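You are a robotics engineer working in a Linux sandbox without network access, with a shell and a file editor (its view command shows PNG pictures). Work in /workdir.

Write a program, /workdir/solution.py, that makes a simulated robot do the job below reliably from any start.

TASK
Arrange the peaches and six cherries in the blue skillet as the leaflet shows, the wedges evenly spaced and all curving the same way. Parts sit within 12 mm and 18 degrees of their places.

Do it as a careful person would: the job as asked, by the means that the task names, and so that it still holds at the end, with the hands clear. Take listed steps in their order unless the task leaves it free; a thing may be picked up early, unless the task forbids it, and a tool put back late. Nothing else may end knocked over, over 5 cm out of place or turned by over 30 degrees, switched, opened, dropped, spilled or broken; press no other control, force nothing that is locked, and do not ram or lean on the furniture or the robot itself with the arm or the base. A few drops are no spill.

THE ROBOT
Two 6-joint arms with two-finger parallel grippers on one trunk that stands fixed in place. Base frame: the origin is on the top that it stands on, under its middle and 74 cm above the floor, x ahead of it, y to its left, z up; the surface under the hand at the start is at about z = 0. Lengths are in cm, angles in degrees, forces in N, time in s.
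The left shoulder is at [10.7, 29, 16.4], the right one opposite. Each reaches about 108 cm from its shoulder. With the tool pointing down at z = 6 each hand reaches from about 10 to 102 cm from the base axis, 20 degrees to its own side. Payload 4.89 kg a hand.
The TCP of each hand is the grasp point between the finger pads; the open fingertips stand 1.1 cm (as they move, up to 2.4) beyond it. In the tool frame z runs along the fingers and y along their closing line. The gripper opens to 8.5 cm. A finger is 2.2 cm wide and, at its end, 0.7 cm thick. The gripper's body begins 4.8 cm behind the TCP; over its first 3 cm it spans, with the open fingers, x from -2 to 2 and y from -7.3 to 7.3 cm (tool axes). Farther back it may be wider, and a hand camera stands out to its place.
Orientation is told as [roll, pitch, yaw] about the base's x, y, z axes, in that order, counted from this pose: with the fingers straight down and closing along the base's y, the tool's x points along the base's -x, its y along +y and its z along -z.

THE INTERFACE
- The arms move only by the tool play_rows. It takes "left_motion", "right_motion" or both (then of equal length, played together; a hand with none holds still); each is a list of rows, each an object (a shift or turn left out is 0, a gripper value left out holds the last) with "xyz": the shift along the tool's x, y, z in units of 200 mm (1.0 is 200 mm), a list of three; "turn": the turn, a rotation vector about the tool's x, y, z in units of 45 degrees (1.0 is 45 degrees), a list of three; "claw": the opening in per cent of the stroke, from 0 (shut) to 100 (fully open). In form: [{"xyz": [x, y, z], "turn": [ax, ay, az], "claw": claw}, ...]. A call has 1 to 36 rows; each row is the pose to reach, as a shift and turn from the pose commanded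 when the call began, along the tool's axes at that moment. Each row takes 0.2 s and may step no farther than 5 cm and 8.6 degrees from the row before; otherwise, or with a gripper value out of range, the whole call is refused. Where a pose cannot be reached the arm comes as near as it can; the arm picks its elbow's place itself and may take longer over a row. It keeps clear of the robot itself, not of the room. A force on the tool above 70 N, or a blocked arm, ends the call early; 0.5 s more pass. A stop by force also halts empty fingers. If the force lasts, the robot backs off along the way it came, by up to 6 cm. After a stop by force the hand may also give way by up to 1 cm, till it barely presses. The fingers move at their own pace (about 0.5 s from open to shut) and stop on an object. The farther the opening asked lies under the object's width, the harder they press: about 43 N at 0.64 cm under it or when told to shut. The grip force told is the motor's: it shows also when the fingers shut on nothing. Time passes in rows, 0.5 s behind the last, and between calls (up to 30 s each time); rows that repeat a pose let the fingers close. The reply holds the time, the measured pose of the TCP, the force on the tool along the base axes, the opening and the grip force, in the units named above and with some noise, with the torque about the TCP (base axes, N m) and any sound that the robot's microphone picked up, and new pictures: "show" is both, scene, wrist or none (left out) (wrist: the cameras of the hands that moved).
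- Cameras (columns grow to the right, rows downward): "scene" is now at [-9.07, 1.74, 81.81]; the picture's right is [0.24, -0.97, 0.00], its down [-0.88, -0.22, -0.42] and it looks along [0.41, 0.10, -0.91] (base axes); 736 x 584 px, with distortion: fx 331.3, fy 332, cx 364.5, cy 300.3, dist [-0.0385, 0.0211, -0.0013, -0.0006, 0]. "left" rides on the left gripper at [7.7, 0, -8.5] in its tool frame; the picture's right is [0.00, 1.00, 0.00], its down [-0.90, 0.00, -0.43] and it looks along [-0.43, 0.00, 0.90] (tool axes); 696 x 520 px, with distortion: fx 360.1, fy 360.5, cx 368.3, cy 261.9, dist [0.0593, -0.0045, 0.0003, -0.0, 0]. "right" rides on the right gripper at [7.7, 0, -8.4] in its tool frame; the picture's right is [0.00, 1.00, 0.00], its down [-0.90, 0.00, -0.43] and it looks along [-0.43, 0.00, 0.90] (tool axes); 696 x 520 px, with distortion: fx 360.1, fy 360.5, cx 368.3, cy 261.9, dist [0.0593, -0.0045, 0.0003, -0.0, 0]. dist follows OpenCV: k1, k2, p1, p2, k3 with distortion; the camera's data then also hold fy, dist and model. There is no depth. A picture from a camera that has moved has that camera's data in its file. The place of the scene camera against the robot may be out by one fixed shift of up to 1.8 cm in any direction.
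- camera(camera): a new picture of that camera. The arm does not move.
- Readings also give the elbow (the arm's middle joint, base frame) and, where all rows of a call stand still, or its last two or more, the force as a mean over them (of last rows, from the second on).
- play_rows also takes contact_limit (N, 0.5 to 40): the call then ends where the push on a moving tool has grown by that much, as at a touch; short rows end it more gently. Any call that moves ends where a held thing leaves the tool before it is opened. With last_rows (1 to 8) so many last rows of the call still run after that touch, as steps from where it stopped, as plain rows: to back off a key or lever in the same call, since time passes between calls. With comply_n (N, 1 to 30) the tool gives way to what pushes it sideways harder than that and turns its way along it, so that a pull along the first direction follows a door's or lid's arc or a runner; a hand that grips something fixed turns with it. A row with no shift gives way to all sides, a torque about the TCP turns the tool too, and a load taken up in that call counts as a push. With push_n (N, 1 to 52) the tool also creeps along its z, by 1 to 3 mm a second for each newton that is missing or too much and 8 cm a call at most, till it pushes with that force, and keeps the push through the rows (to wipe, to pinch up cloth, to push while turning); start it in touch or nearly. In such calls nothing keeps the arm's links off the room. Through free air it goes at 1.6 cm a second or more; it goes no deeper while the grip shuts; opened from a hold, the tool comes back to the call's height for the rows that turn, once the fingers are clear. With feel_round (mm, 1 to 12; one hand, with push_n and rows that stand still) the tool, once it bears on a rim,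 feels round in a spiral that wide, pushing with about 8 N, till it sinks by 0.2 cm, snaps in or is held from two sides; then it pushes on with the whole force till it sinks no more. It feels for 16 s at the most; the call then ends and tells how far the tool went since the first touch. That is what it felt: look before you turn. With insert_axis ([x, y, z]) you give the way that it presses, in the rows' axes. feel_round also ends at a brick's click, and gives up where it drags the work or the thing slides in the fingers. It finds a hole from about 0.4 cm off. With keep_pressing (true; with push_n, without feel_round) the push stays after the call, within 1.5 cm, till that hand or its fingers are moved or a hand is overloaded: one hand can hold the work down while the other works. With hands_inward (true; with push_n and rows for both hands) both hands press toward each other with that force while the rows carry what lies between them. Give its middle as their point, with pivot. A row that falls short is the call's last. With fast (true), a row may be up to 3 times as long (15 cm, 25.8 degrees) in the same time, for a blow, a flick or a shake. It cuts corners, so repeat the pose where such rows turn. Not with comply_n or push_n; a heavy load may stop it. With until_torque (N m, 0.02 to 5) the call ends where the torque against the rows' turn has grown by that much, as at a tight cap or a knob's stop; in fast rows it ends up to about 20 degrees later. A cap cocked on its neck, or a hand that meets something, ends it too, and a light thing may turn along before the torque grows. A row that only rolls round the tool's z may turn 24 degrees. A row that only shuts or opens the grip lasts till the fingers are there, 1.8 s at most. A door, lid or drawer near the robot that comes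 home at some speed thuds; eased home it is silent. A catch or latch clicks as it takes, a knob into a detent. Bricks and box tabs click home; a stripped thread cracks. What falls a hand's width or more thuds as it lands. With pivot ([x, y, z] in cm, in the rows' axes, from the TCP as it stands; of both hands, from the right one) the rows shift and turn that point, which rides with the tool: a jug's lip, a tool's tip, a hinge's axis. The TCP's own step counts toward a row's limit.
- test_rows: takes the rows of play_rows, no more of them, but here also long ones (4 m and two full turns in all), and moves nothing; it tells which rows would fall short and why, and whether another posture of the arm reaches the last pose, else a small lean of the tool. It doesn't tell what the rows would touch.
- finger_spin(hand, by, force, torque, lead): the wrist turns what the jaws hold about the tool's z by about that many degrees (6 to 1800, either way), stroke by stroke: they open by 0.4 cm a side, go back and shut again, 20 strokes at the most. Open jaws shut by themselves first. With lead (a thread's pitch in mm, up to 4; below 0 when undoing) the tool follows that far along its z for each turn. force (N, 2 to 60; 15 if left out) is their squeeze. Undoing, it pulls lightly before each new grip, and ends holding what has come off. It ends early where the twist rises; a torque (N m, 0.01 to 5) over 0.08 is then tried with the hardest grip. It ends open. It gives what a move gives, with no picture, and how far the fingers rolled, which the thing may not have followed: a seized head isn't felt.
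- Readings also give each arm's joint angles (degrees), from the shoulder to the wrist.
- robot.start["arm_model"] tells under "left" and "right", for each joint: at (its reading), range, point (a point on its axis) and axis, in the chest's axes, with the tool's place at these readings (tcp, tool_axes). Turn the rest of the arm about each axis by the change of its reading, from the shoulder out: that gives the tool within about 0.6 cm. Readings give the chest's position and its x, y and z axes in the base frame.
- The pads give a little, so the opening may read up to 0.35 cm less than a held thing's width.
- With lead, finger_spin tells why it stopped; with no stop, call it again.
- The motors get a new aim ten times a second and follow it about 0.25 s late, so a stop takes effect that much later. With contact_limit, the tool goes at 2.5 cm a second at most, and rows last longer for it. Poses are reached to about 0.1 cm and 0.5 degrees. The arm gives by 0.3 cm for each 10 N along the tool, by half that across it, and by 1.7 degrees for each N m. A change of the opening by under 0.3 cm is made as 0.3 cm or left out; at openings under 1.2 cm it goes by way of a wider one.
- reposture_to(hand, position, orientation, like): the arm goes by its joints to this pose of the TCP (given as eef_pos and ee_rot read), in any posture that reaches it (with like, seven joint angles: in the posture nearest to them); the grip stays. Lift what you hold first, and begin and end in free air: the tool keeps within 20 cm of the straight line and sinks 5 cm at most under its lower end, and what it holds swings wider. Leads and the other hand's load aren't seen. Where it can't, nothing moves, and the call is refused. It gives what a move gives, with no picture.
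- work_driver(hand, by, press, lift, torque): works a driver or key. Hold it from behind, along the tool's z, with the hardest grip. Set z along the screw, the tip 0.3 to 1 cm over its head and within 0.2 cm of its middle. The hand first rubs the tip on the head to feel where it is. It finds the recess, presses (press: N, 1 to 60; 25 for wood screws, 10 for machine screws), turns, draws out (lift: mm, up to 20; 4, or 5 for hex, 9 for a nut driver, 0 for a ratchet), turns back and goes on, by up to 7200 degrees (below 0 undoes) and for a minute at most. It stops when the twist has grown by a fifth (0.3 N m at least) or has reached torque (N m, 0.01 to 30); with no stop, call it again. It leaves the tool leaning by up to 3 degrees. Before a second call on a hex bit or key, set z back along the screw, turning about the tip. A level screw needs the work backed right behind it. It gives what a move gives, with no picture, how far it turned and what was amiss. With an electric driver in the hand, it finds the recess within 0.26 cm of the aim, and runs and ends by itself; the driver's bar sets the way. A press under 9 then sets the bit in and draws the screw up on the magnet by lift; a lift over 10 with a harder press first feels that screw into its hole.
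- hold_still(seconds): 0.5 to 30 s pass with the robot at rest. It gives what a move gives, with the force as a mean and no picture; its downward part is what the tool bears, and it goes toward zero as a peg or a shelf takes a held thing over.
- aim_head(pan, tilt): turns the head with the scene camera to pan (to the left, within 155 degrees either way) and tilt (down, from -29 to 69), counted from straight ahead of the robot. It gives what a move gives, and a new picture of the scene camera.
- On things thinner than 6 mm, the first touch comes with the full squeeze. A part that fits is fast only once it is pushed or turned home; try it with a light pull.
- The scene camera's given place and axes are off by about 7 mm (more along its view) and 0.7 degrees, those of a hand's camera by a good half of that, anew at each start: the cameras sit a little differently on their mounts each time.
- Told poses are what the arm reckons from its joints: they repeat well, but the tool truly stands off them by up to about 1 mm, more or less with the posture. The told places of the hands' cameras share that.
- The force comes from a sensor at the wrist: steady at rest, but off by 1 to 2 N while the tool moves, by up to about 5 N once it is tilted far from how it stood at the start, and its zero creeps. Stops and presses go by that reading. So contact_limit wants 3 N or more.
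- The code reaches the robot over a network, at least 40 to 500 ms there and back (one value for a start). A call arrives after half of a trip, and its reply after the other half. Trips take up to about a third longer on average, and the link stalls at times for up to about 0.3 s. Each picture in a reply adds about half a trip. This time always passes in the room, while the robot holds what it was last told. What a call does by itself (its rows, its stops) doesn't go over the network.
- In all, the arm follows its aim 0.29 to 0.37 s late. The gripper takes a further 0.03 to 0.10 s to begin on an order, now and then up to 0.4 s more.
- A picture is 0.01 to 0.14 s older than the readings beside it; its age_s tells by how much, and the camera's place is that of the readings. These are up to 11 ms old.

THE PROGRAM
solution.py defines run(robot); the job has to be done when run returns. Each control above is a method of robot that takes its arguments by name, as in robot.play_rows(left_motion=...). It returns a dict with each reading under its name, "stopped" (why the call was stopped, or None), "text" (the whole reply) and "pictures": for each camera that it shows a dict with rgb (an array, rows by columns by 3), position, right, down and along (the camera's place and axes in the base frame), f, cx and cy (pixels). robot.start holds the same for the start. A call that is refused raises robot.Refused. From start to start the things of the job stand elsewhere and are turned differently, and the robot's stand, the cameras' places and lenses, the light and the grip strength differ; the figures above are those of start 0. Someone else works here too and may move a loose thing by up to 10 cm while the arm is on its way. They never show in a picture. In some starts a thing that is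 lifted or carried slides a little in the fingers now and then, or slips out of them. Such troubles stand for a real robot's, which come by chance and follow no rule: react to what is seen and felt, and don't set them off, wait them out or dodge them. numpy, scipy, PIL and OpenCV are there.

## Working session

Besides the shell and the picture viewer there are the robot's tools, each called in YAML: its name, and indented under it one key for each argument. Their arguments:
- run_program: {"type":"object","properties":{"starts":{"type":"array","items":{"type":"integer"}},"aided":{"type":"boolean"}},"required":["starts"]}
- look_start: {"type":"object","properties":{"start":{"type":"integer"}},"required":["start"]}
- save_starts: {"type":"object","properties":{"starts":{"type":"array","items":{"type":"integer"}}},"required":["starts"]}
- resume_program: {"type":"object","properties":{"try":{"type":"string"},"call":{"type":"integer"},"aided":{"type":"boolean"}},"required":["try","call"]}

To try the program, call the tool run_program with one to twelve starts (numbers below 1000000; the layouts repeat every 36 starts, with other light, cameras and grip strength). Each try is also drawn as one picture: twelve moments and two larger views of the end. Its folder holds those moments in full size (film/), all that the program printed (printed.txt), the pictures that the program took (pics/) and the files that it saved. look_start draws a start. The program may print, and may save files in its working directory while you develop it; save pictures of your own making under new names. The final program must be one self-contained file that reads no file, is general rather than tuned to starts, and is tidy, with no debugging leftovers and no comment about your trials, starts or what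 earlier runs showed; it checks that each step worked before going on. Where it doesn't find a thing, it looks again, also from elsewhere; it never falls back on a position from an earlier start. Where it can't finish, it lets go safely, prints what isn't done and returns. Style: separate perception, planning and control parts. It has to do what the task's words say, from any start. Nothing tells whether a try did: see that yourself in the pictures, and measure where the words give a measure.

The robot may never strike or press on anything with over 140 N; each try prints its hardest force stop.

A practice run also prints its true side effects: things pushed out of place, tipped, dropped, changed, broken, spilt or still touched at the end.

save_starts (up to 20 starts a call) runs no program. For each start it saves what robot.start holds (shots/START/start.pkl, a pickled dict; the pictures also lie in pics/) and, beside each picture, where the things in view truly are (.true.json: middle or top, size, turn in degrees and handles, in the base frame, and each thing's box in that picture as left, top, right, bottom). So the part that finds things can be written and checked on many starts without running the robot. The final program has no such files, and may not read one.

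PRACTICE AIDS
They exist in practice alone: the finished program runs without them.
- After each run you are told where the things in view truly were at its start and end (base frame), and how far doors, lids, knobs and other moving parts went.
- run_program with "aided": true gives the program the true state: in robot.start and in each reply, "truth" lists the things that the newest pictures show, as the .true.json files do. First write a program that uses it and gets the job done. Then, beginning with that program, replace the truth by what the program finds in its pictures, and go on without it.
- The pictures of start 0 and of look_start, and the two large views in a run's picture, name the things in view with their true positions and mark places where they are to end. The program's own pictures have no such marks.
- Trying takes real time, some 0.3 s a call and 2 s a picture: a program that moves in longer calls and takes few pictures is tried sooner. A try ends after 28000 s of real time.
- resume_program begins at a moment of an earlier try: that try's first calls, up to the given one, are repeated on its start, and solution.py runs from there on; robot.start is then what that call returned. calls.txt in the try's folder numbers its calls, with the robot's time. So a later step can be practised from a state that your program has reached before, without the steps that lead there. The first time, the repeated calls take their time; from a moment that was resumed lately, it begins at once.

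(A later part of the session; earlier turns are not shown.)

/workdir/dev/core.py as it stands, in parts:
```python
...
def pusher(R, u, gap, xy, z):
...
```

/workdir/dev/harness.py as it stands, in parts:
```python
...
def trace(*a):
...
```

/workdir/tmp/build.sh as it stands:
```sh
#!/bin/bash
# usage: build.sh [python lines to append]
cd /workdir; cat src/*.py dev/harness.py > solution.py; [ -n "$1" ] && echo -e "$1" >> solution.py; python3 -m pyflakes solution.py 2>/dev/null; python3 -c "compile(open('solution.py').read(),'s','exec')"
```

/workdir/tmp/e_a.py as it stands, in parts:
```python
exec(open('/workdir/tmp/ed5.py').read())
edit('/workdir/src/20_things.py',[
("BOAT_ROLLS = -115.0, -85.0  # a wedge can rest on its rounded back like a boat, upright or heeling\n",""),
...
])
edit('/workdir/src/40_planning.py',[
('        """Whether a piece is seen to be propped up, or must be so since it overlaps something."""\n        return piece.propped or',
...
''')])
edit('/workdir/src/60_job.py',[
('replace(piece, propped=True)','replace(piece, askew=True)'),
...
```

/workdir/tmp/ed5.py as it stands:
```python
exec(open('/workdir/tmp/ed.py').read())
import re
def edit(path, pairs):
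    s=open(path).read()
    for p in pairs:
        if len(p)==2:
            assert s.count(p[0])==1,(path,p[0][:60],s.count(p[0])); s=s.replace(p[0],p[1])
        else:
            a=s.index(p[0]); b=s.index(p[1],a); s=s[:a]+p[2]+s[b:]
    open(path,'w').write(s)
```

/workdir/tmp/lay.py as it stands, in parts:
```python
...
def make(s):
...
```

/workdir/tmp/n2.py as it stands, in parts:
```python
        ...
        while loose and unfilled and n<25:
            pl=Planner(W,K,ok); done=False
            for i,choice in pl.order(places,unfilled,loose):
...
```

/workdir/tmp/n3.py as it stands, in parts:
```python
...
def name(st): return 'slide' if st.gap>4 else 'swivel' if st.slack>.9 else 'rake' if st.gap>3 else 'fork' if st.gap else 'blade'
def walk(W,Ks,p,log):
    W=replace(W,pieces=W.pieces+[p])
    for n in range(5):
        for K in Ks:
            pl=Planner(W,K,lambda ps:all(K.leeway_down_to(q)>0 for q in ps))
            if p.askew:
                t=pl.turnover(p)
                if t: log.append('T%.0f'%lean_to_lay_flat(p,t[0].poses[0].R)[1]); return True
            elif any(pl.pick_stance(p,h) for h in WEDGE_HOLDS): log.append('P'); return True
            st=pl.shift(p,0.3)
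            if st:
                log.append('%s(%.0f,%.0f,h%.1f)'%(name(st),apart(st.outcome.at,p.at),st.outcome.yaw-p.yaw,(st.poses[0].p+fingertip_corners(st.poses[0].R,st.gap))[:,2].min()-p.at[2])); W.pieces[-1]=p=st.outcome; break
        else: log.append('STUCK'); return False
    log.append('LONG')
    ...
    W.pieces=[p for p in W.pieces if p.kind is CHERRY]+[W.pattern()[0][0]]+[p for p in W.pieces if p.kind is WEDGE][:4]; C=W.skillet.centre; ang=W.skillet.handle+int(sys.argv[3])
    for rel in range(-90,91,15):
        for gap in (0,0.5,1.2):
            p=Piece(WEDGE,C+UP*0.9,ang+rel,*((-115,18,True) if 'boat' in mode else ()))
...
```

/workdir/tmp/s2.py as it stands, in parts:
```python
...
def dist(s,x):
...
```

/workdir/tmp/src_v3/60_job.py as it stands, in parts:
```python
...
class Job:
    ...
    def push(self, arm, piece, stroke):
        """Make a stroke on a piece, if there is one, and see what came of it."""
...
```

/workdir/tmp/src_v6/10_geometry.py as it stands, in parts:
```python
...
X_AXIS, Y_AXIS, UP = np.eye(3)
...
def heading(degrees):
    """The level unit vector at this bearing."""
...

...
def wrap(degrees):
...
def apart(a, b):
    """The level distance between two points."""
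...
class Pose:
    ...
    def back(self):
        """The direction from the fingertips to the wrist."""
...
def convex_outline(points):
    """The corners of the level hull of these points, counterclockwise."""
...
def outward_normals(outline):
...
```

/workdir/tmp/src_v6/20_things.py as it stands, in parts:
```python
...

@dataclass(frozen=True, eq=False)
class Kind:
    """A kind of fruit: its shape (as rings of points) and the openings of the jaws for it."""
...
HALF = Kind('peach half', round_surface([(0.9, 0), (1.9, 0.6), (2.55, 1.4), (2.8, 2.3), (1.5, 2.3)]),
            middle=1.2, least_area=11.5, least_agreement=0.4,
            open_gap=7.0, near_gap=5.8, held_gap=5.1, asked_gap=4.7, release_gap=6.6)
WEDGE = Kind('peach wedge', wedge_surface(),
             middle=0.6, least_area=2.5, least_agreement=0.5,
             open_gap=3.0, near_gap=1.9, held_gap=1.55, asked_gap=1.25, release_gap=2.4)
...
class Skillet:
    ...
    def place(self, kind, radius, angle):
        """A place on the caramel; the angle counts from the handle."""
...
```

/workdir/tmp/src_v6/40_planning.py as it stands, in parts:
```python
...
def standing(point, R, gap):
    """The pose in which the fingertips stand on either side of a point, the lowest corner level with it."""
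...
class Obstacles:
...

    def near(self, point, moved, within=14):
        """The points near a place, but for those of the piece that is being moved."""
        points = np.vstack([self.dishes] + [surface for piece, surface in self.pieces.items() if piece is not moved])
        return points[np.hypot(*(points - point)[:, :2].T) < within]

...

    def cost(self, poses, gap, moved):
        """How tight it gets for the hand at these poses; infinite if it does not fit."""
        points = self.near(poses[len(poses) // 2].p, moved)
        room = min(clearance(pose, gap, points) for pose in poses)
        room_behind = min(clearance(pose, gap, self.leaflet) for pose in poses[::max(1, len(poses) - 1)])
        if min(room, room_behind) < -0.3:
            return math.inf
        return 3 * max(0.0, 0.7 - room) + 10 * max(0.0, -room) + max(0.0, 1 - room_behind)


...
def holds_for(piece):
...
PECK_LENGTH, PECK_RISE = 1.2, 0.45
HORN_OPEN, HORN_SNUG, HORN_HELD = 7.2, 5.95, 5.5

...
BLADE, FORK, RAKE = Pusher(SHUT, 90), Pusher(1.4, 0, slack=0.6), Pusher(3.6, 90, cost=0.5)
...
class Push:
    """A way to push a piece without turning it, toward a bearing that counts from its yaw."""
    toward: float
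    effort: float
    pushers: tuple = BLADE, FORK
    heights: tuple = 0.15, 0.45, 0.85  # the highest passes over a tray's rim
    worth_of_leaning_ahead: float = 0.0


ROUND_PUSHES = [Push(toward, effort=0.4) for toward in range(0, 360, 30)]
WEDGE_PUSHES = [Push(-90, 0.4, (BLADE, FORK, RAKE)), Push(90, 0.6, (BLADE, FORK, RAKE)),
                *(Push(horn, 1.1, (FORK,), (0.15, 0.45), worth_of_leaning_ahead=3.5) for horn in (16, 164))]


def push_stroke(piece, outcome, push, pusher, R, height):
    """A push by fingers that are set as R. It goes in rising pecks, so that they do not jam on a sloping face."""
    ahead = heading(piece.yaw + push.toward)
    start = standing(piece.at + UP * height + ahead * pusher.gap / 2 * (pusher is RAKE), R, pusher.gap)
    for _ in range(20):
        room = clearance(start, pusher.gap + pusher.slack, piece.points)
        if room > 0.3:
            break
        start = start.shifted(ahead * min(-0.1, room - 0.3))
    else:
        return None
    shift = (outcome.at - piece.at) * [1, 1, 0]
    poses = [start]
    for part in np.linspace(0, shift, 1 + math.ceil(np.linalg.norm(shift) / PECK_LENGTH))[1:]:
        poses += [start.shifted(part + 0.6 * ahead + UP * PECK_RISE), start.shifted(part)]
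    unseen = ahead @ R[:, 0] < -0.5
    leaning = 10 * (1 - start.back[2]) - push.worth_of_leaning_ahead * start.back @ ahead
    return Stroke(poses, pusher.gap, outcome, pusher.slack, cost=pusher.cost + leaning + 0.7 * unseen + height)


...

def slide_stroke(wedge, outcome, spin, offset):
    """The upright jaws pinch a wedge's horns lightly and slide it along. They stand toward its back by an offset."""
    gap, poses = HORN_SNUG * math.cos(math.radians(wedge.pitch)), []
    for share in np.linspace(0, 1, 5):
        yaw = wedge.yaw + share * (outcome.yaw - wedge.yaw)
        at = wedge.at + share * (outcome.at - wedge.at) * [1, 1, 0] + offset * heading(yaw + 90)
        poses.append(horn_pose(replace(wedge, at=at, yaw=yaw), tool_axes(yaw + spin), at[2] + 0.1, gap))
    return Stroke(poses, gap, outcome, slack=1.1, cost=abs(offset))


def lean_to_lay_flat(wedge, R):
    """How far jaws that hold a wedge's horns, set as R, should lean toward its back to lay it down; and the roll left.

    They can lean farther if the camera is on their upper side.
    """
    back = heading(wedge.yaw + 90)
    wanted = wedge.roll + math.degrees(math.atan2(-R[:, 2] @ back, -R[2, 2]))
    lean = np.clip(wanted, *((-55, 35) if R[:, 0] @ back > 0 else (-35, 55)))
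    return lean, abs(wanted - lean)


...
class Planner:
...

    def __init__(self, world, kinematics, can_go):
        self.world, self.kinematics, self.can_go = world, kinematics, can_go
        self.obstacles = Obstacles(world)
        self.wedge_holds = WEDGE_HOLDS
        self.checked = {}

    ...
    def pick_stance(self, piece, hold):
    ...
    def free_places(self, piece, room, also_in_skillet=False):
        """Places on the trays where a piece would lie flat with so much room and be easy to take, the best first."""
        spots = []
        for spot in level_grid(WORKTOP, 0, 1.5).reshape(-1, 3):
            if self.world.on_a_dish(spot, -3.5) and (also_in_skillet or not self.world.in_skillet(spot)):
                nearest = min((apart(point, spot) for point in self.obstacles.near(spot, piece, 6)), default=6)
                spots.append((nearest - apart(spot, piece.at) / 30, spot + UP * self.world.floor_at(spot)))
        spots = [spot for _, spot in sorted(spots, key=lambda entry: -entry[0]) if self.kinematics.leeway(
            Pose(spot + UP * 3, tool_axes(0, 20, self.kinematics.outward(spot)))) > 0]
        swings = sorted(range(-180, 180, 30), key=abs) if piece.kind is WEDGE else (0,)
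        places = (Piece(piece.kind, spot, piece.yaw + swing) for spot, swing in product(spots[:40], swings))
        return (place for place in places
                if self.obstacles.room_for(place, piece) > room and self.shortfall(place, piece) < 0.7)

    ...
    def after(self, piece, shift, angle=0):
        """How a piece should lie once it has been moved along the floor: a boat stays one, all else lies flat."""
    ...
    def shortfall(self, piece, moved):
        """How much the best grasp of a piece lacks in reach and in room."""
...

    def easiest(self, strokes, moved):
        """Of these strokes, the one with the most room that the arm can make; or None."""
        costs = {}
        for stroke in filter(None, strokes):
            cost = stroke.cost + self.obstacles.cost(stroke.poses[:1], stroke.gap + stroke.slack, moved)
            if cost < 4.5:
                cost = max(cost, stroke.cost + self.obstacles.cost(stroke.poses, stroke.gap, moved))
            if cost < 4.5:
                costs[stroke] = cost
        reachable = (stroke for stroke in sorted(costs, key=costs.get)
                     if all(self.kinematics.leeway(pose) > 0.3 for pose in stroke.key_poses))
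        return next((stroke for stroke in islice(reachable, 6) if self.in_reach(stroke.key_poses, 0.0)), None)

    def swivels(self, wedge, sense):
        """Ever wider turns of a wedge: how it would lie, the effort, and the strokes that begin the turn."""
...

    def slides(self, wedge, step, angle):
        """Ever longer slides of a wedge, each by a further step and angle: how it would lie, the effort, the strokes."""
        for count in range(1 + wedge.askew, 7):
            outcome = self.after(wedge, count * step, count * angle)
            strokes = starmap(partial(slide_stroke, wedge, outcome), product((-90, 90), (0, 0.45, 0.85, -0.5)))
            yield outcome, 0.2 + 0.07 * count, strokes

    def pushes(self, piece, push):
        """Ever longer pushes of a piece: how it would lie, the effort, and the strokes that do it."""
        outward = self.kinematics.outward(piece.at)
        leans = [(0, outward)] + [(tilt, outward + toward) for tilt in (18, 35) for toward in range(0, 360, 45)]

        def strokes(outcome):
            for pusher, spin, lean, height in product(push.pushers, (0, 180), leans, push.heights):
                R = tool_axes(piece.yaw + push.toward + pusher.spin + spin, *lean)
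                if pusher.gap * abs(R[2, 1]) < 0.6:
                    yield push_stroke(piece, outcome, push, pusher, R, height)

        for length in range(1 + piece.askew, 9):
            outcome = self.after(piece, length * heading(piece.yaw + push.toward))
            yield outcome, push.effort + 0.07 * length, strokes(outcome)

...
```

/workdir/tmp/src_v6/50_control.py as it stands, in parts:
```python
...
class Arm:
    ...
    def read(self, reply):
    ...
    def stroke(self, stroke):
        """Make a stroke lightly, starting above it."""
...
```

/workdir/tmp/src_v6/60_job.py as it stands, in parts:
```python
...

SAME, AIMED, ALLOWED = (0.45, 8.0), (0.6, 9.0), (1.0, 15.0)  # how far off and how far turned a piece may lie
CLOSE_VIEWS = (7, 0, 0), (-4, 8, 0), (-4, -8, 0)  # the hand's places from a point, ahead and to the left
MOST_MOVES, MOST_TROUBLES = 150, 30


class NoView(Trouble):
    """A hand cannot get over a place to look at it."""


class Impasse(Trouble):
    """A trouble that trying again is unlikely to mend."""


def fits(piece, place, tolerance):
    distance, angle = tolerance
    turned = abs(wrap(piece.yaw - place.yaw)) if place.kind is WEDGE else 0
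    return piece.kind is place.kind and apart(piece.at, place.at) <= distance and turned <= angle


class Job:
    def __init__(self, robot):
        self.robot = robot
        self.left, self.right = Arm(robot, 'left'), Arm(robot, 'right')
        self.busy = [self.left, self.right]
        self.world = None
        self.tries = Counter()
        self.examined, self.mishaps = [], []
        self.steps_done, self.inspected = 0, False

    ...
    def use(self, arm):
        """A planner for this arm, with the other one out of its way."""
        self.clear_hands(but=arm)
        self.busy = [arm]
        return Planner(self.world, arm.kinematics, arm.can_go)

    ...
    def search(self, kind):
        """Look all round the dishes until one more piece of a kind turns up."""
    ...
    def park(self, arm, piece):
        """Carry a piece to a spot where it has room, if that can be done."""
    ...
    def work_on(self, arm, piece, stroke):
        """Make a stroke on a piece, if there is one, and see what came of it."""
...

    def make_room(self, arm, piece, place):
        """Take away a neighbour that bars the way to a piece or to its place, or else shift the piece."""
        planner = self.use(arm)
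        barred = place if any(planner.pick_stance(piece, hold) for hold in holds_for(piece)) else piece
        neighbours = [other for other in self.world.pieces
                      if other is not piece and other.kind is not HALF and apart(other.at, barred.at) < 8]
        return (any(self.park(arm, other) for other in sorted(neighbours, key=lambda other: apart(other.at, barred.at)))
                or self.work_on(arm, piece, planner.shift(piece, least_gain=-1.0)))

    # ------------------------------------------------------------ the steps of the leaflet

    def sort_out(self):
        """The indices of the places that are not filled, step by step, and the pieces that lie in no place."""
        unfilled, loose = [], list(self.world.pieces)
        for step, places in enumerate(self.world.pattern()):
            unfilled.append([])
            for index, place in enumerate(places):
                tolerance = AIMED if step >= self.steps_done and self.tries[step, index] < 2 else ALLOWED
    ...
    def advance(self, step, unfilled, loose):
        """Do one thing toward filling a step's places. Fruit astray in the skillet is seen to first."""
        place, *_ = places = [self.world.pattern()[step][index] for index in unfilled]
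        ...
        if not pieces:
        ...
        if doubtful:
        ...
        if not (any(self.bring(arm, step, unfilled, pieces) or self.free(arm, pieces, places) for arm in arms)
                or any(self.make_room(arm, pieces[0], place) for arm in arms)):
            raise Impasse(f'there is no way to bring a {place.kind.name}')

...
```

```bash
cd /workdir; cat > tmp/e1.py <<'EOF'
exec(open('/workdir/tmp/ed5.py').read())
edit('/workdir/src/40_planning.py',[
('''    def near(self, point, moved, within=14):''','''    def cost(self, poses''','''    def near(self, point, *ignored, within=14):
        """The points near a place, but for those of some pieces."""
        points = np.vstack([self.dishes] + [surface for piece, surface in self.pieces.items() if piece not in ignored])
        return points[np.hypot(*(points - point)[:, :2].T) < within]

    def room_for(self, piece, *ignored):
        """How far a piece would lie from all else, up to 5 cm; below zero where it would overlap something."""
        points, outline = self.near(piece.at, *ignored, within=8), convex_outline(piece.points)
        points = points[(points[:, 2] > piece.at[2] + 0.1) & (points[:, 2] < piece.points[:, 2].max() + 0.5)]
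        normals = outward_normals(outline)
        return (points @ normals.T - np.sum(outline * normals, axis=1)).max(axis=1).min(initial=5.0)

    def entangled(self, piece, moved):
        """Whether a piece is seen to lie askew, or must do so since it overlaps something that does not."""
        return piece.askew or self.room_for(piece, moved, *(other for other in self.pieces if other.askew)) < -0.25

'''),
('def cost(self, poses, gap, moved):','def cost(self, poses, gap, *ignored):'),
('self.near(poses[len(poses) // 2].p, moved)','self.near(poses[len(poses) // 2].p, *ignored)'),
('self.obstacles.near(spot, piece, 6)','self.obstacles.near(spot, piece, within=6)'),
('HORN_OPEN, HORN_SNUG, HORN_HELD = 7.2, 5.95, 5.5','HORN_OPEN, HORN_HELD = 7.2, 5.5'),
('def slide_stroke(','def lean_to_lay_flat',''),
('''    """A way to push a piece without turning it, toward a bearing that counts from its yaw."""''',
'''    """A way to push a piece, toward a bearing that counts from its yaw.

    A push aside of its middle (to the left, as the push goes) rolls a wedge along a wall at its back.
    """'''),
('''    worth_of_leaning_ahead: float = 0.0
''','''    worth_of_leaning_ahead: float = 0.0
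    aside: float = 0.0
'''),
('''for horn in (16, 164))]''','''for horn in (16, 164)),
                *(Push(90, 1.2, (BLADE,), (0.15,), aside=aside) for aside in (-2.8, 2.8))]'''),
('def push_stroke(piece, outcome, push, pusher, R, height):','def push_stroke(piece, outcome, push, length, pusher, R, height):'),
('''    start = standing(piece.at + UP * height + ahead * pusher.gap / 2 * (pusher is RAKE), R, pusher.gap)
''','''    middle = piece.at + push.aside * np.cross(UP, ahead) + ahead * pusher.gap / 2 * (pusher is RAKE)
    start = standing(middle + UP * height, R, pusher.gap)
'''),
('''    shift = (outcome.at - piece.at) * [1, 1, 0]
    poses = [start]
    for part in np.linspace(0, shift, 1 + math.ceil(np.linalg.norm(shift) / PECK_LENGTH))[1:]:
''','''    poses = [start]
    for part in np.linspace(0, length * ahead, 1 + math.ceil(length / PECK_LENGTH))[1:]:
'''),
('''    def easiest(self, strokes, moved):
        """Of these strokes, the one with the most room that the arm can make; or None."""''',
'''    def easiest(self, strokes, moved, *shoved):
        """Of these strokes, the one with the most room that the arm can make; or None."""'''),
('self.obstacles.cost(stroke.poses, stroke.gap, moved))','self.obstacles.cost(stroke.poses, stroke.gap, moved, *shoved))'),
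('    def slides(self','    def pushes(self',''),
('''        def strokes(outcome):''','''        def strokes(outcome, length):'''),
('yield push_stroke(piece, outcome, push, pusher, R, height)','yield push_stroke(piece, outcome, push, length, pusher, R, height)'),
])
p='/workdir/src/40_planning.py'; s=open(p).read()
s=s[:s.index('        for length in range(1 + piece.askew, 9):')]+'''        for length in range(1 + piece.askew, 4 if push.aside else 9):
            angle = -6.5 * push.aside * length
            advance = 2.3 * (math.cos(math.radians(angle)) - 1) if push.aside else length
            outcome = self.after(piece, advance * heading(piece.yaw + push.toward), angle)
            yield outcome, push.effort + 0.07 * length, strokes(outcome, length)

    def shift(self, piece, least_gain, shoved=()):
        """The stroke that does most to make a piece fit to be taken, if it gains so much; or None.

        It may shove some other pieces along. A way that was tried from the same lie before is worth less.
        """
        ways = {push: self.pushes(piece, push) for push in (WEDGE_PUSHES if piece.kind is WEDGE else ROUND_PUSHES)}
        if piece.kind is WEDGE and (piece.is_boat or not self.obstacles.entangled(piece, piece)):
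            ways.update({sense: self.swivels(piece, sense) for sense in (-1, 1)})
        tried = Counter(way for lie, way in self.shifts_made if fits(lie, piece, AIMED))
        enough = self.shortfall(piece, piece) - least_gain
        snug = min(-0.2, self.obstacles.room_for(piece, piece, *shoved) - 0.1)
        options = []
        for way, degrees in ways.items():
            for outcome, effort, strokes in degrees:
                if tried[way] > 2 or self.obstacles.room_for(outcome, piece, *shoved) < snug:
                    break
                if (shortfall := self.shortfall(outcome, piece)) < enough:
                    options.append((shortfall + effort + 0.6 * tried[way], way, strokes))
        for _, way, strokes in sorted(options, key=lambda option: option[0]):
            if stroke := self.easiest(strokes, piece, *shoved):
                self.shifts_made.append((piece, way))
                return stroke
        return None
'''
open(p,'w').write(s)
edit(p,[('''    def __init__(self, world, kinematics, can_go):
        self.world, self.kinematics, self.can_go = world, kinematics, can_go
''','''    def __init__(self, world, kinematics, can_go, shifts_made):
        self.world, self.kinematics, self.can_go, self.shifts_made = world, kinematics, can_go, shifts_made
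''')])
edit('/workdir/src/60_job.py',[
('''SAME, AIMED, ALLOWED = (0.45, 8.0), (0.6, 9.0), (1.0, 15.0)  # how far off and how far turned a piece may lie
''',''),
('def fits(','class Job:',''),
('MOST_MOVES, MOST_TROUBLES = 150, 30','MOST_MOVES, MOST_TROUBLES = 220, 45'),
('self.examined, self.mishaps = [], []','self.examined, self.mishaps, self.shifts_made = [], [], []'),
('arm.can_go)','arm.can_go, self.shifts_made)'),
('''    def make_room(''','''    # ------------------------------------------------------------ the steps''','''    def make_room(self, arm, piece, place):
        """Take away a neighbour that bars the way to a piece or to its place."""
        planner = self.use(arm)
        barred = place if any(planner.pick_stance(piece, hold) for hold in holds_for(piece)) else piece
        neighbours = [other for other in self.world.pieces
                      if other is not piece and other.kind is not HALF and apart(other.at, barred.at) < 8]
        return any(self.park(arm, other) for other in sorted(neighbours, key=lambda other: apart(other.at, barred.at)))

    def loosen(self, arm, pieces):
        """Shift one of these pieces whichever way it can go, though it may shove other fruit along."""
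        planner = self.use(arm)
        small_fruit = [piece for piece in self.world.pieces if piece.kind is not HALF]
        return any(self.work_on(arm, piece, planner.shift(piece, least_gain, small_fruit))
                   for least_gain in (0.3, -2.0) for piece in pieces)

'''),
('''                or any(self.make_room(arm, pieces[0], place) for arm in arms)):''','''                or any(self.make_room(arm, pieces[0], place) for arm in arms)
                or any(self.loosen(arm, pieces) for arm in arms)):'''),
])
edit('/workdir/src/20_things.py',[
('''@dataclass
class Skillet:''','''SAME, AIMED, ALLOWED = (0.45, 8.0), (0.6, 9.0), (1.0, 15.0)  # how far off and how far turned a piece may lie


def fits(piece, place, tolerance):
    distance, angle = tolerance
    turned = abs(wrap(piece.yaw - place.yaw)) if place.kind is WEDGE else 0
    return piece.kind is place.kind and apart(piece.at, place.at) <= distance and turned <= angle


@dataclass
class Skillet:''')])
EOF
python3 tmp/e1.py; cat src/*.py > tmp/all.py; python3 -m pyflakes tmp/all.py
sed -i 's/Planner(W,K,lambda ps:all(K.leeway_down_to(q)>0 for q in ps))/Planner(W,K,lambda ps:all(K.leeway_down_to(q)>0 for q in ps),[])/' tmp/n3.py; sed -i 's/Planner(W,K,ok)/Planner(W,K,ok,[])/' tmp/n2.py
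(timeout 500 python3 tmp/n3.py 0 flat 150 > tmp/o1.txt &) ; timeout 500 python3 tmp/n3.py 0 boat 150 > tmp/o2.txt; sleep 5; cut -c1-150 tmp/o1.txt tmp/o2.txt
```

```text
rel -90 gap 0.0 r 10.9 rake(1,0,h0.8) blade(4,0,h0.8) P 1s
rel -90 gap 0.5 r 10.4 rake(2,0,h0.9) fork(3,0,h0.4) P 2s
rel -90 gap 1.2 r 9.7 blade(4,0,h0.9) P 0s
rel -75 gap 0.0 r 10.8 fork(2,0,h0.5) STUCK 2s
rel -75 gap 0.5 r 10.3 rake(4,0,h0.8) P 1s
rel -75 gap 1.2 r 9.6 blade(4,0,h0.9) P 0s
rel -60 gap 0.0 r 10.6 rake(5,0,h0.2) P 0s
rel -60 gap 0.5 r 10.1 rake(5,0,h0.8) P 0s
rel -60 gap 1.2 r 9.3 rake(4,0,h0.5) P 1s
rel -45 gap 0.0 r 10.2 rake(5,0,h0.5) P 0s
rel -45 gap 0.5 r 9.7 rake(4,0,h0.5) P 1s
rel -45 gap 1.2 r 9.0 rake(3,0,h0.2) P 1s
rel -30 gap 0.0 r 9.7 rake(4,0,h0.1) P 1s
rel -30 gap 0.5 r 9.2 rake(3,0,h0.2) P 1s
rel -30 gap 1.2 r 8.5 blade(2,0,h0.2) P 1s
rel -15 gap 0.0 r 9.4 blade(2,0,h0.1) P 1s
rel -15 gap 0.5 r 8.8 swivel(0,20,h0.2) P 0s
rel -15 gap 1.2 r 8.1 P 0s
rel 0 gap 0.0 r 9.1 P 0s
rel 0 gap 0.5 r 8.6 P 0s
rel 0 gap 1.2 r 7.9 P 0s
rel 15 gap 0.0 r 8.9 P 0s
rel 15 gap 0.5 r 8.4 P 0s
rel 15 gap 1.2 r 7.7 P 0s
rel 30 gap 0.0 r 8.9 P 0s
rel 30 gap 0.5 r 8.4 P 0s
rel 30 gap 1.2 r 7.7 P 0s
rel 45 gap 0.0 r 9.1 P 0s
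rel 45 gap 0.5 r 8.6 P 0s
rel 45 gap 1.2 r 7.9 P 0s
rel 60 gap 0.0 r 9.4 P 0s
rel 60 gap 0.5 r 8.9 P 0s
rel 60 gap 1.2 r 8.2 P 0s
rel 75 gap 0.0 r 9.9 P 0s
rel 75 gap 0.5 r 9.4 P 0s
rel 75 gap 1.2 r 8.6 P 0s
rel 90 gap 0.0 r 10.5 P 0s
rel 90 gap 0.5 r 10.0 P 0s
rel 90 gap 1.2 r 9.3 P 0s
rel -90 gap 0.0 r 11.2 rake(2,0,h0.8) T60 1s
rel -90 gap 0.5 r 10.7 T60 0s
rel -90 gap 1.2 r 10.0 T40 0s
rel -75 gap 0.0 r 10.9 blade(1,-55,h0.2) T60 2s
rel -75 gap 0.5 r 10.4 fork(3,0,h0.2) rake(2,0,h0.8) T40 3s
rel -75 gap 1.2 r 9.7 T60 0s
rel -60 gap 0.0 r 10.5 rake(4,0,h0.2) T60 1s
rel -60 gap 0.5 r 10.0 rake(4,0,h0.5) T60 1s
rel -60 gap 1.2 r 9.2 swivel(0,-30,h0.2) T60 0s
rel -45 gap 0.0 r 10.0 blade(1,-55,h0.2) T60 1s
rel -45 gap 0.5 r 9.4 swivel(0,-40,h0.2) T60 0s
rel -45 gap 1.2 r 8.7 swivel(0,-30,h0.2) T60 1s
rel -30 gap 0.0 r 9.6 swivel(0,-30,h0.2) rake(3,0,h0.1) T60 1s
rel -30 gap 0.5 r 9.1 swivel(0,-25,h0.2) swivel(0,-30,h0.2) T60 1s
rel -30 gap 1.2 r 8.4 swivel(0,-40,h0.2) T60 1s
rel -15 gap 0.0 r 9.4 swivel(0,-35,h0.2) swivel(0,-40,h0.2) T60 1s
rel -15 gap 0.5 r 8.9 swivel(0,-35,h0.2) swivel(0,-30,h0.2) T60 1s
rel -15 gap 1.2 r 8.2 swivel(0,-25,h0.2) T60 1s
rel 0 gap 0.0 r 9.4 swivel(0,-30,h0.2) swivel(0,-30,h0.2) swivel(0,-30,h0.2) T60 1s
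rel 0 gap 0.5 r 8.9 swivel(0,-40,h0.2) swivel(0,-40,h0.2) T60 1s
rel 0 gap 1.2 r 8.2 swivel(0,-35,h0.2) swivel(0,-30,h0.2) T60 1s
rel 15 gap 0.0 r 9.4 swivel(0,35,h0.1) swivel(0,40,h0.1) T40 1s
rel 15 gap 0.5 r 8.9 swivel(0,35,h0.1) swivel(0,30,h0.1) T40 1s
rel 15 gap 1.2 r 8.2 swivel(0,25,h0.2) T60 1s
rel 30 gap 0.0 r 9.6 swivel(0,30,h0.1) swivel(0,30,h0.2) T40 1s
rel 30 gap 0.5 r 9.1 swivel(0,25,h0.2) swivel(0,30,h0.1) T40 1s
rel 30 gap 1.2 r 8.4 swivel(0,40,h0.2) T40 1s
rel 45 gap 0.0 r 9.9 swivel(0,25,h0.1) swivel(0,20,h0.1) T46 1s
rel 45 gap 0.5 r 9.4 swivel(0,40,h0.1) T40 1s
rel 45 gap 1.2 r 8.7 swivel(0,30,h0.1) T40 1s
rel 60 gap 0.0 r 10.5 rake(4,0,h0.9) T40 1s
rel 60 gap 0.5 r 9.9 rake(3,0,h0.2) T40 1s
rel 60 gap 1.2 r 9.2 swivel(0,30,h0.2) T40 1s
rel 75 gap 0.0 r 10.9 rake(3,0,h0.9) T40 1s
rel 75 gap 0.5 r 10.4 rake(2,0,h0.9) T40 1s
rel 75 gap 1.2 r 9.7 T60 0s
rel 90 gap 0.0 r 11.2 STUCK 2s
rel 90 gap 0.5 r 10.7 T40 0s
rel 90 gap 1.2 r 10.0 T46 0s
python3.13: No module named pyflakes
```

```bash
cd /workdir; python3 - <<'EOF'
s=open('tmp/n3.py').read()
s=s.replace("        for K in Ks:\n            pl=","        for K,gain in [(K,g) for g in (0.3,-2) for K in Ks]:\n            pl=").replace("st=pl.shift(p,0.3)","st=pl.shift(p,gain)").replace("Ks,p,log):\n","Ks,p,log):\n    H=[]\n").replace("in ps),[])","in ps),H)").replace("range(5)","range(8)").replace("log.append('%s(","log.append('~'*(gain<0)+'%s(").replace("for gap in (0,0.5,1.2)","for gap in (-0.1,0.3)").replace("range(-90,91,15)","range(-180,180,15)")
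open('tmp/n3.py','w').write(s)
EOF
(timeout 560 python3 tmp/n2.py $(seq 0 35) > tmp/o3.txt &) ; for a in "0 flat 150" "0 boat 150" "7 flat 20" "7 boat 20" "3 outflat 100" "3 outboat 200"; do echo "== $a"; timeout 200 python3 tmp/n3.py $a | grep -E "STUCK|LONG|~|blade\(.,-?[1-9]" | cut -c1-170; done; sleep 20; cat tmp/o3.txt | cut -c1-160
```

```text
== 0 flat 150
rel -120 gap -0.1 r 10.7 blade(1,55,h0.2) rake(4,0,h0.8) P 2s
rel -105 gap -0.1 r 10.9 ~fork(1,0,h0.2) rake(2,0,h0.8) blade(4,0,h0.8) P 5s
rel -90 gap -0.1 r 11.0 ~blade(0,18,h0.2) fork(2,0,h0.5) ~blade(0,-18,h0.2) rake(2,0,h0.9) blade(4,0,h0.8) P 11s
rel -75 gap 0.3 r 10.5 blade(0,-36,h0.2) rake(5,0,h0.8) P 2s
== 0 boat 150
rel -150 gap -0.1 r 10.6 blade(1,55,h0.2) T74 1s
rel -150 gap 0.3 r 10.2 blade(1,55,h0.2) T40 1s
rel -120 gap -0.1 r 11.0 blade(0,36,h0.2) rake(2,0,h0.9) T60 2s
rel -105 gap -0.1 r 11.2 ~blade(0,36,h0.2) blade(0,-36,h0.2) T60 7s
rel -75 gap -0.1 r 11.0 blade(1,-55,h0.1) T60 3s
rel -45 gap -0.1 r 10.1 blade(1,-55,h0.2) T60 1s
rel 90 gap -0.1 r 11.3 STUCK 6s
rel 105 gap -0.1 r 11.2 swivel(0,-30,h0.1) ~swivel(0,20,h0.1) STUCK 13s
== 7 flat 20
rel -120 gap -0.1 r 10.7 ~blade(0,18,h0.2) rake(4,0,h0.8) blade(1,0,h0.2) P 7s
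rel -105 gap -0.1 r 10.9 fork(1,0,h0.2) ~blade(0,18,h0.2) blade(0,-18,h0.2) rake(2,0,h0.9) blade(3,0,h0.8) P 9s
rel -75 gap -0.1 r 10.9 blade(0,-36,h0.2) rake(4,0,h0.9) swivel(0,-25,h0.2) P 2s
rel -75 gap 0.3 r 10.5 blade(0,-36,h0.2) ~rake(1,0,h0.8) rake(3,0,h0.2) P 4s
== 7 boat 20
rel -180 gap -0.1 r 10.5 ~blade(2,0,h0.5) ~swivel(0,-40,h0.1) rake(5,0,h0.8) T40 3s
rel -150 gap -0.1 r 10.6 blade(1,55,h0.2) T74 1s
rel -150 gap 0.3 r 10.2 blade(1,55,h0.2) T60 1s
rel -120 gap -0.1 r 11.0 blade(0,36,h0.2) rake(2,0,h0.8) T60 3s
rel -90 gap -0.1 r 11.3 STUCK 5s
rel -75 gap -0.1 r 11.0 ~blade(0,-36,h0.2) T80 5s
rel -75 gap 0.3 r 10.6 ~blade(0,-36,h0.2) T80 4s
rel -45 gap -0.1 r 10.1 blade(1,-55,h0.2) T60 1s
rel 90 gap -0.1 r 11.3 STUCK 6s
== 3 outflat 100
rel -135 gap -0.1 r 15.2 swivel(0,-25,h0.1) blade(0,-18,h0.1) P 1s
rel -120 gap -0.1 r 14.7 ~fork(1,0,h0.1) ~fork(1,0,h0.5) STUCK 8s
rel -105 gap -0.1 r 14.0 STUCK 9s
rel -105 gap 0.3 r 14.4 STUCK 7s
rel -90 gap -0.1 r 13.3 ~fork(1,0,h0.5) ~fork(1,0,h0.5) STUCK 26s
rel -90 gap 0.3 r 13.7 STUCK 11s
rel -75 gap -0.1 r 14.0 STUCK 11s
rel -75 gap 0.3 r 14.4 STUCK 9s
rel -60 gap -0.1 r 14.7 ~fork(1,0,h0.1) ~fork(1,0,h0.5) STUCK 25s
rel 30 gap -0.1 r 14.5 blade(0,18,h0.1) blade(1,55,h0.1) ~blade(1,0,h0.1) blade(0,-18,h0.1) ~fork(1,0,h0.1) P 7s
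rel 30 gap 0.3 r 14.9 blade(1,55,h0.1) ~fork(1,0,h0.1) ~fork(1,0,h0.5) ~blade(0,-18,h0.1) ~blade(0,18,h0.1) ~fork(1,0,h0.1) ~blade(0,18,h0.1) ~blade(0,-18,h0.1) LONG 19s
rel 45 gap -0.1 r 14.2 blade(0,36,h0.1) ~fork(1,0,h0.5) ~blade(0,18,h0.1) ~blade(0,-18,h0.1) ~fork(1,0,h0.1) ~blade(0,18,h0.1) blade(0,-18,h0.1) P 13s
rel 45 gap 0.3 r 14.6 blade(1,55,h0.1) ~fork(1,0,h0.5) ~blade(0,-18,h0.1) ~fork(1,0,h0.5) ~blade(0,-18,h0.1) blade(0,18,h0.1) P 10s
rel 60 gap -0.1 r 13.9 blade(0,36,h0.1) ~blade(0,-18,h0.1) ~blade(0,18,h0.1) ~fork(1,0,h0.1) ~blade(0,-18,h0.1) ~blade(0,18,h0.1) ~fork(1,0,h0.1) ~blade(0,18,h0.1) LONG 1
rel 60 gap 0.3 r 14.3 blade(0,18,h0.1) ~blade(0,18,h0.1) ~fork(1,0,h0.1) ~blade(0,-18,h0.1) ~blade(0,18,h0.1) ~fork(1,0,h0.5) ~blade(0,18,h0.1) blade(0,-18,h0.1) LONG 11s
rel 75 gap -0.1 r 13.7 blade(0,18,h0.1) ~blade(0,-18,h0.1) blade(0,18,h0.1) ~blade(0,18,h0.1) blade(0,-18,h0.1) P 6s
rel 75 gap 0.3 r 14.1 blade(0,18,h0.1) P 0s
rel 90 gap -0.1 r 13.7 STUCK 7s
rel 90 gap 0.3 r 14.1 ~blade(0,18,h0.1) blade(0,-18,h0.1) P 2s
== 3 outboat 200
Still running in the background as job /tmp/bash_jobs.1000/0ae585021e4a (pid 13308).
```

```bash
cd /workdir; kill -- -$(cat /tmp/bash_jobs.1000/0ae585021e4a/pid) 2>/dev/null; cat tmp/o3.txt | cut -c1-160; python3 - <<'EOF'
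import glob,re,math
for d in sorted(glob.glob('/workdir/runs/0[3-5]*')):
    try: L=open(d+'/trace.txt').read().split('\n'); pr=open(d+'/printed.txt').read()
    except: continue
    m=re.search(r'skillet \[\s*(-?[\d.]+)\s+(-?[\d.]+)',pr)
    if not m: continue
    C=float(m[1]),float(m[2]); out=[]
    for i,l in enumerate(L):
        if 'TROUBLE' in l and 'slipped' in l and 'TROUBLE' not in L[i-1] and not any('INJECT' in x for x in L[i-4:i]):
            k=next(x for x in L[i::-1] if ' . ' in x); p=[float(v) for v in re.search(r'\[(.*?)\]',k)[1].split()]
            out.append('r%.0f z%.0f'%(math.dist(p[:2],C),p[2]))
    print(d[-12:],sum('deliver' in l for l in L),out)
EOF
```

```text
0 h w w w w w w w w w w c c c c c 2s
1 h w w w W w w w W w s-20 w c c c c(0.8,2.8) c 2s
2 h w w w w w s-30 w s-30 w s-40 w s-40 w c c c c c c 4s
3 h w w w w w w w w s-20 w s-20 w c c c c c 3s
4 h w w w w w w s-20 w s-20 w s-20 w s-30 w c c c c c 4s
5 h w w w w w s-20 w s-30 w s-30 w s-30 w c c c c c c 4s
6 h w w w w w W W w s-20 w s-20 w c c c c c 3s
7 h W(2.8,1.3) s-20 w s-20 w s-20 w s-30 w s-40 w s-25 s-30 w s-30 s-30 w FORK8 s-30 w c c c c c c 9s
8 h w w W w w w w W w s-20 w c c c c c 2s
9 h w w w w w w s-20 w s-40 w s-20 w s-20 w c c c c c 4s
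10 h w w w w w s-25 w s-40 w s-40 w s-40 w s-40 w c c c c c 4s
11 h w w w w w s-30 w s-30 w s-40 w s-25 s-20 w s-25 s-30 w c c c c c 6s
12 h w w w w w W w W s-20 w s-20 w c c c c c 3s
13 h w w w w w w w w w w c c c c c 2s
14 h w w w w w w s-20 w s-20 w s-30 w s-20 w c c c c c 4s
15 h w w W w w w w w w w c c c c c 2s
16 h w w w w w s-20 w s-20 w s-25 w s-30 w s-40 w c c c c c 4s
17 h w w w w w w w w s-20 w s-20 w c c c c c 3s
18 h w w w w w s-20 w s-30 w s-30 w s-30 w c c c(2.0,1.4) c c c 4s
19 h w w w W w w w s-20 w FORK8 w BLADE0 FORK5 w c c c c c 8s
20 h w w w w w w w w s-20 w s-20 w c c c c c 3s
21 h w s-20 w s-20 w s-20 w s-20 w s-40 w s-30 s-30 w s-25 s-30 w FORK8 s-20 w c c c c c c 8s
22 h w w w w w w s-20 w s-20 w s-30 w s-30 w c c c c c 3s
23 h w w W w w w w w s-40 w s-25 s-20 w c c c c c 3s
24 h w w w w w s-30 W s-30 w s-40 w s-25 s-30 w s-25 s-30 w c c c c c 5s
25 h w w w w w w s-20 w s-20 w s-30 w s-30 w c c c c c 4s
26 h w w w w w w w s-20 w s-25 w s-20 w c c c c c 3s
27 h w w w w w s-40 w s-20 w s-20 w s-30 w s-30 w c c c c c 4s
28 h w w w w w w w s-40 w s-40 w c c c c c c 4s
29 h w w w w w s-25 w s-40 w s-40 w s-25 s-20 w s-40 w c c c c(1.8,2.6) c 5s
30 h w s-20 w s-20 w s-20 w s-20 w s-40 w s-30 s-30 w s-25 s-30 w c c c c(0.6,2.6) c c 6s
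31 h w w w w w W w W s-20 w s-20 w c c c c BLADE2 c 4s
32 h w w w w w w w w s-30 w s-30 w c c c c c 3s
33 h w s-20 w s-20 w s-40 w s-30 w s-40 w s-25 s-30 w s-25 s-30 w BLADE1 s-20 w BLADE1 BLADE1 w c c c c c 11s
34 h w s-20 w s-20 w s-40 w s-30 w s-40 w s-25 s-30 w s-25 s-30 w BLADE1 s-20 w BLADE1 BLADE1 w c c c c 10s
35 h w w w w w s-40 w s-25 s-30 w s-25 s-20 w s-25 s-20 w s-30 s-25 w c(2.8,1.4) c(3.4,1.3) c c c 7s
/030_start13 2 []
s/031_start0 0 []
/031_start13 0 []
/032_start13 14 ['r11 z11', 'r5 z11', 'r8 z7', 'r9 z6']
/032_start15 16 []
/032_start26 16 []
s/033_start1 19 ['r23 z11']
s/033_start2 7 []
s/033_start5 0 []
/041_start19 25 ['r6 z22', 'r11 z11', 'r1 z11', 'r7 z6']
s/041_start2 11 ['r36 z18', 'r2 z7']
/041_start21 13 ['r26 z6', 'r5 z11', 'r12 z11', 'r40 z18']
/041_start33 11 ['r47 z26']
/041_start34 12 ['r41 z11']
/041_start35 17 ['r26 z11', 'r44 z11', 'r24 z11', 'r8 z8']
/047_start19 5 ['r26 z11']
/047_start21 20 ['r8 z11', 'r8 z11', 'r9 z11']
/047_start33 17 []
s/051_start0 12 ['r10 z7', 'r9 z7']
/051_start19 11 []
s/051_start6 14 ['r7 z11']
s/053_start0 5 []
/053_start13 7 ['r26 z11']
/053_start15 13 []
```

```bash
cd /workdir; cat > tmp/e1.py <<'EOF'
exec(open('/workdir/tmp/ed5.py').read())
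edit('/workdir/src/40_planning.py',[
('''for horn in (16, 164)),
                *(Push(90, 1.2, (BLADE,), (0.15,), aside=aside) for aside in (-2.8, 2.8))]''','''for horn in (16, 164))]
ROUGH_PUSHES = [*(Push(90, 0.8, (BLADE,), (0.15,), aside=aside) for aside in (-2.8, 2.8)),
                *(Push(toward, 1.2, (BLADE,)) for toward in (0, 45, 135, 180, -25, -55, -125, -155))]'''),
('''    def shift(self, piece, least_gain, shoved=()):''','''        if piece.kind is WEDGE and (piece.is_boat''','''    def shift(self, piece, least_gain, roughly=False):
        """The stroke that does most to make a piece fit to be taken, if it gains so much; or None.

        A way that was tried from the same lie before is worth less. A rough stroke may meet a wedge
        at a slant, and may shove other small fruit along.
        """
        shoved = [other for other in self.world.pieces if roughly and other.kind is not HALF]
        pushes = WEDGE_PUSHES + ROUGH_PUSHES * roughly if piece.kind is WEDGE else ROUND_PUSHES
        ways = {push: self.pushes(piece, push) for push in pushes}
'''),
])
edit('/workdir/src/60_job.py',[
('''        """Shift one of these pieces whichever way it can go, though it may shove other fruit along."""
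        planner = self.use(arm)
        small_fruit = [piece for piece in self.world.pieces if piece.kind is not HALF]
        return any(self.work_on(arm, piece, planner.shift(piece, least_gain, small_fruit))
''','''        """Shift one of these pieces roughly: for the better if that can be done, else whichever way it can go."""
        planner = self.use(arm)
        return any(self.work_on(arm, piece, planner.shift(piece, least_gain, roughly=True))
'''),
])
s=open('/workdir/tmp/n3.py').read()
s=s.replace("for K,gain in [(K,g) for g in (0.3,-2) for K in Ks]","for K,gain,rough in [(K,.3,False) for K in Ks]+[(K,g,True) for K in Ks for g in (0.3,-2)]").replace("pl.shift(p,gain)","pl.shift(p,gain,rough)").replace("'~'*(gain<0)","'~'*((gain<0)+rough)")
open('/workdir/tmp/n3.py','w').write(s)
EOF
python3 tmp/e1.py; (for a in "0 boat 150" "7 boat 20" "7 flat 20"; do echo "== $a"; timeout 160 python3 tmp/n3.py $a | grep -E "STUCK|LONG|~" | cut -c1-170; done > tmp/o1.txt &) ; for a in "0 flat 150" "3 outflat 100" ; do echo "== $a"; timeout 270 python3 tmp/n3.py $a | grep -E "STUCK|LONG|~" | cut -c1-170; done; cat tmp/o1.txt
```

```text
== 0 flat 150
rel -120 gap -0.1 r 10.7 fork(6,0,h0.5) ~~blade(0,36,h0.1) rake(5,0,h0.8) P 7s
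rel -105 gap -0.1 r 10.9 ~~blade(0,18,h0.2) rake(2,0,h0.8) fork(3,0,h0.2) P 7s
rel -90 gap -0.1 r 11.0 ~~blade(1,0,h0.8) ~~blade(0,18,h0.2) ~~blade(0,-18,h0.2) rake(1,0,h0.8) blade(4,0,h0.8) P 16s
rel -75 gap 0.3 r 10.5 fork(3,0,h0.4) ~~blade(1,0,h0.9) ~~blade(0,-36,h0.1) rake(5,0,h0.8) P 12s
== 3 outflat 100
rel -135 gap -0.1 r 15.2 swivel(0,-25,h0.1) ~blade(4,0,h0.1) P 2s
rel -120 gap -0.1 r 14.7 ~blade(8,0,h0.1) P 2s
rel -105 gap -0.1 r 14.0 ~blade(1,0,h0.1) ~~blade(1,0,h0.1) STUCK 36s
rel -105 gap 0.3 r 14.4 ~~blade(1,0,h0.1) ~~blade(2,0,h0.1) ~~blade(1,0,h0.1) STUCK 50s
rel -90 gap -0.1 r 13.3 ~~fork(1,0,h0.5) ~~fork(1,0,h0.5) ~~blade(1,0,h0.1) ~~blade(1,0,h0.1) STUCK 86s
rel -90 gap 0.3 r 13.7 STUCK 27s
== 0 boat 150
rel -150 gap -0.1 r 10.6 ~blade(1,55,h0.2) T74 3s
rel -105 gap -0.1 r 11.2 ~~blade(0,36,h0.2) rake(3,0,h0.8) T60 13s
rel -75 gap -0.1 r 11.0 ~~blade(0,-36,h0.2) T74 10s
rel 90 gap -0.1 r 11.3 STUCK 15s
rel 105 gap -0.1 r 11.2 swivel(0,-30,h0.1) ~~swivel(0,20,h0.1) STUCK 27s
== 7 boat 20
rel -180 gap -0.1 r 10.5 ~~blade(2,0,h0.5) ~~swivel(0,-40,h0.1) rake(5,0,h0.8) T40 6s
rel -150 gap -0.1 r 10.6 ~blade(1,55,h0.2) T74 3s
rel -120 gap -0.1 r 11.0 ~blade(0,36,h0.2) rake(2,0,h0.8) T60 9s
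rel -90 gap -0.1 r 11.3 STUCK 18s
rel -75 gap -0.1 r 11.0 ~~blade(0,-36,h0.2) T80 12s
rel -75 gap 0.3 r 10.6 ~~blade(0,-36,h0.2) T80 11s
rel 90 gap -0.1 r 11.3 STUCK 16s
== 7 flat 20
rel -120 gap -0.1 r 10.7 ~~blade(0,18,h0.2) rake(4,0,h0.8) blade(1,0,h0.2) P 13s
rel -105 gap -0.1 r 10.9 fork(1,0,h0.2) ~~blade(0,18,h0.2) rake(2,0,h0.8) blade(3,0,h0.9) P 17s
rel -75 gap -0.1 r 10.9 ~blade(0,-36,h0.2) rake(4,0,h0.9) swivel(0,-25,h0.2) P 6s
rel -75 gap 0.3 r 10.5 ~blade(0,-36,h0.2) ~~rake(1,0,h0.8) rake(3,0,h0.2) P 8s
```

```bash
cd /workdir; pkill -f tmp/n3.py; tmp/build.sh "LIMIT=3600"; tail -3 solution.py
```

```text
        pickle.dump(DEV['log'], open('log.pkl', 'wb'))
        if job.world: print('skillet', job.world.skillet.centre[:2], '%.1f' % job.world.skillet.handle, 'real %.0f' % (_time.time() - t0), 'cpu %.0f' % _time.process_time(), 'drops', DEV['drops'])
LIMIT=3600
```

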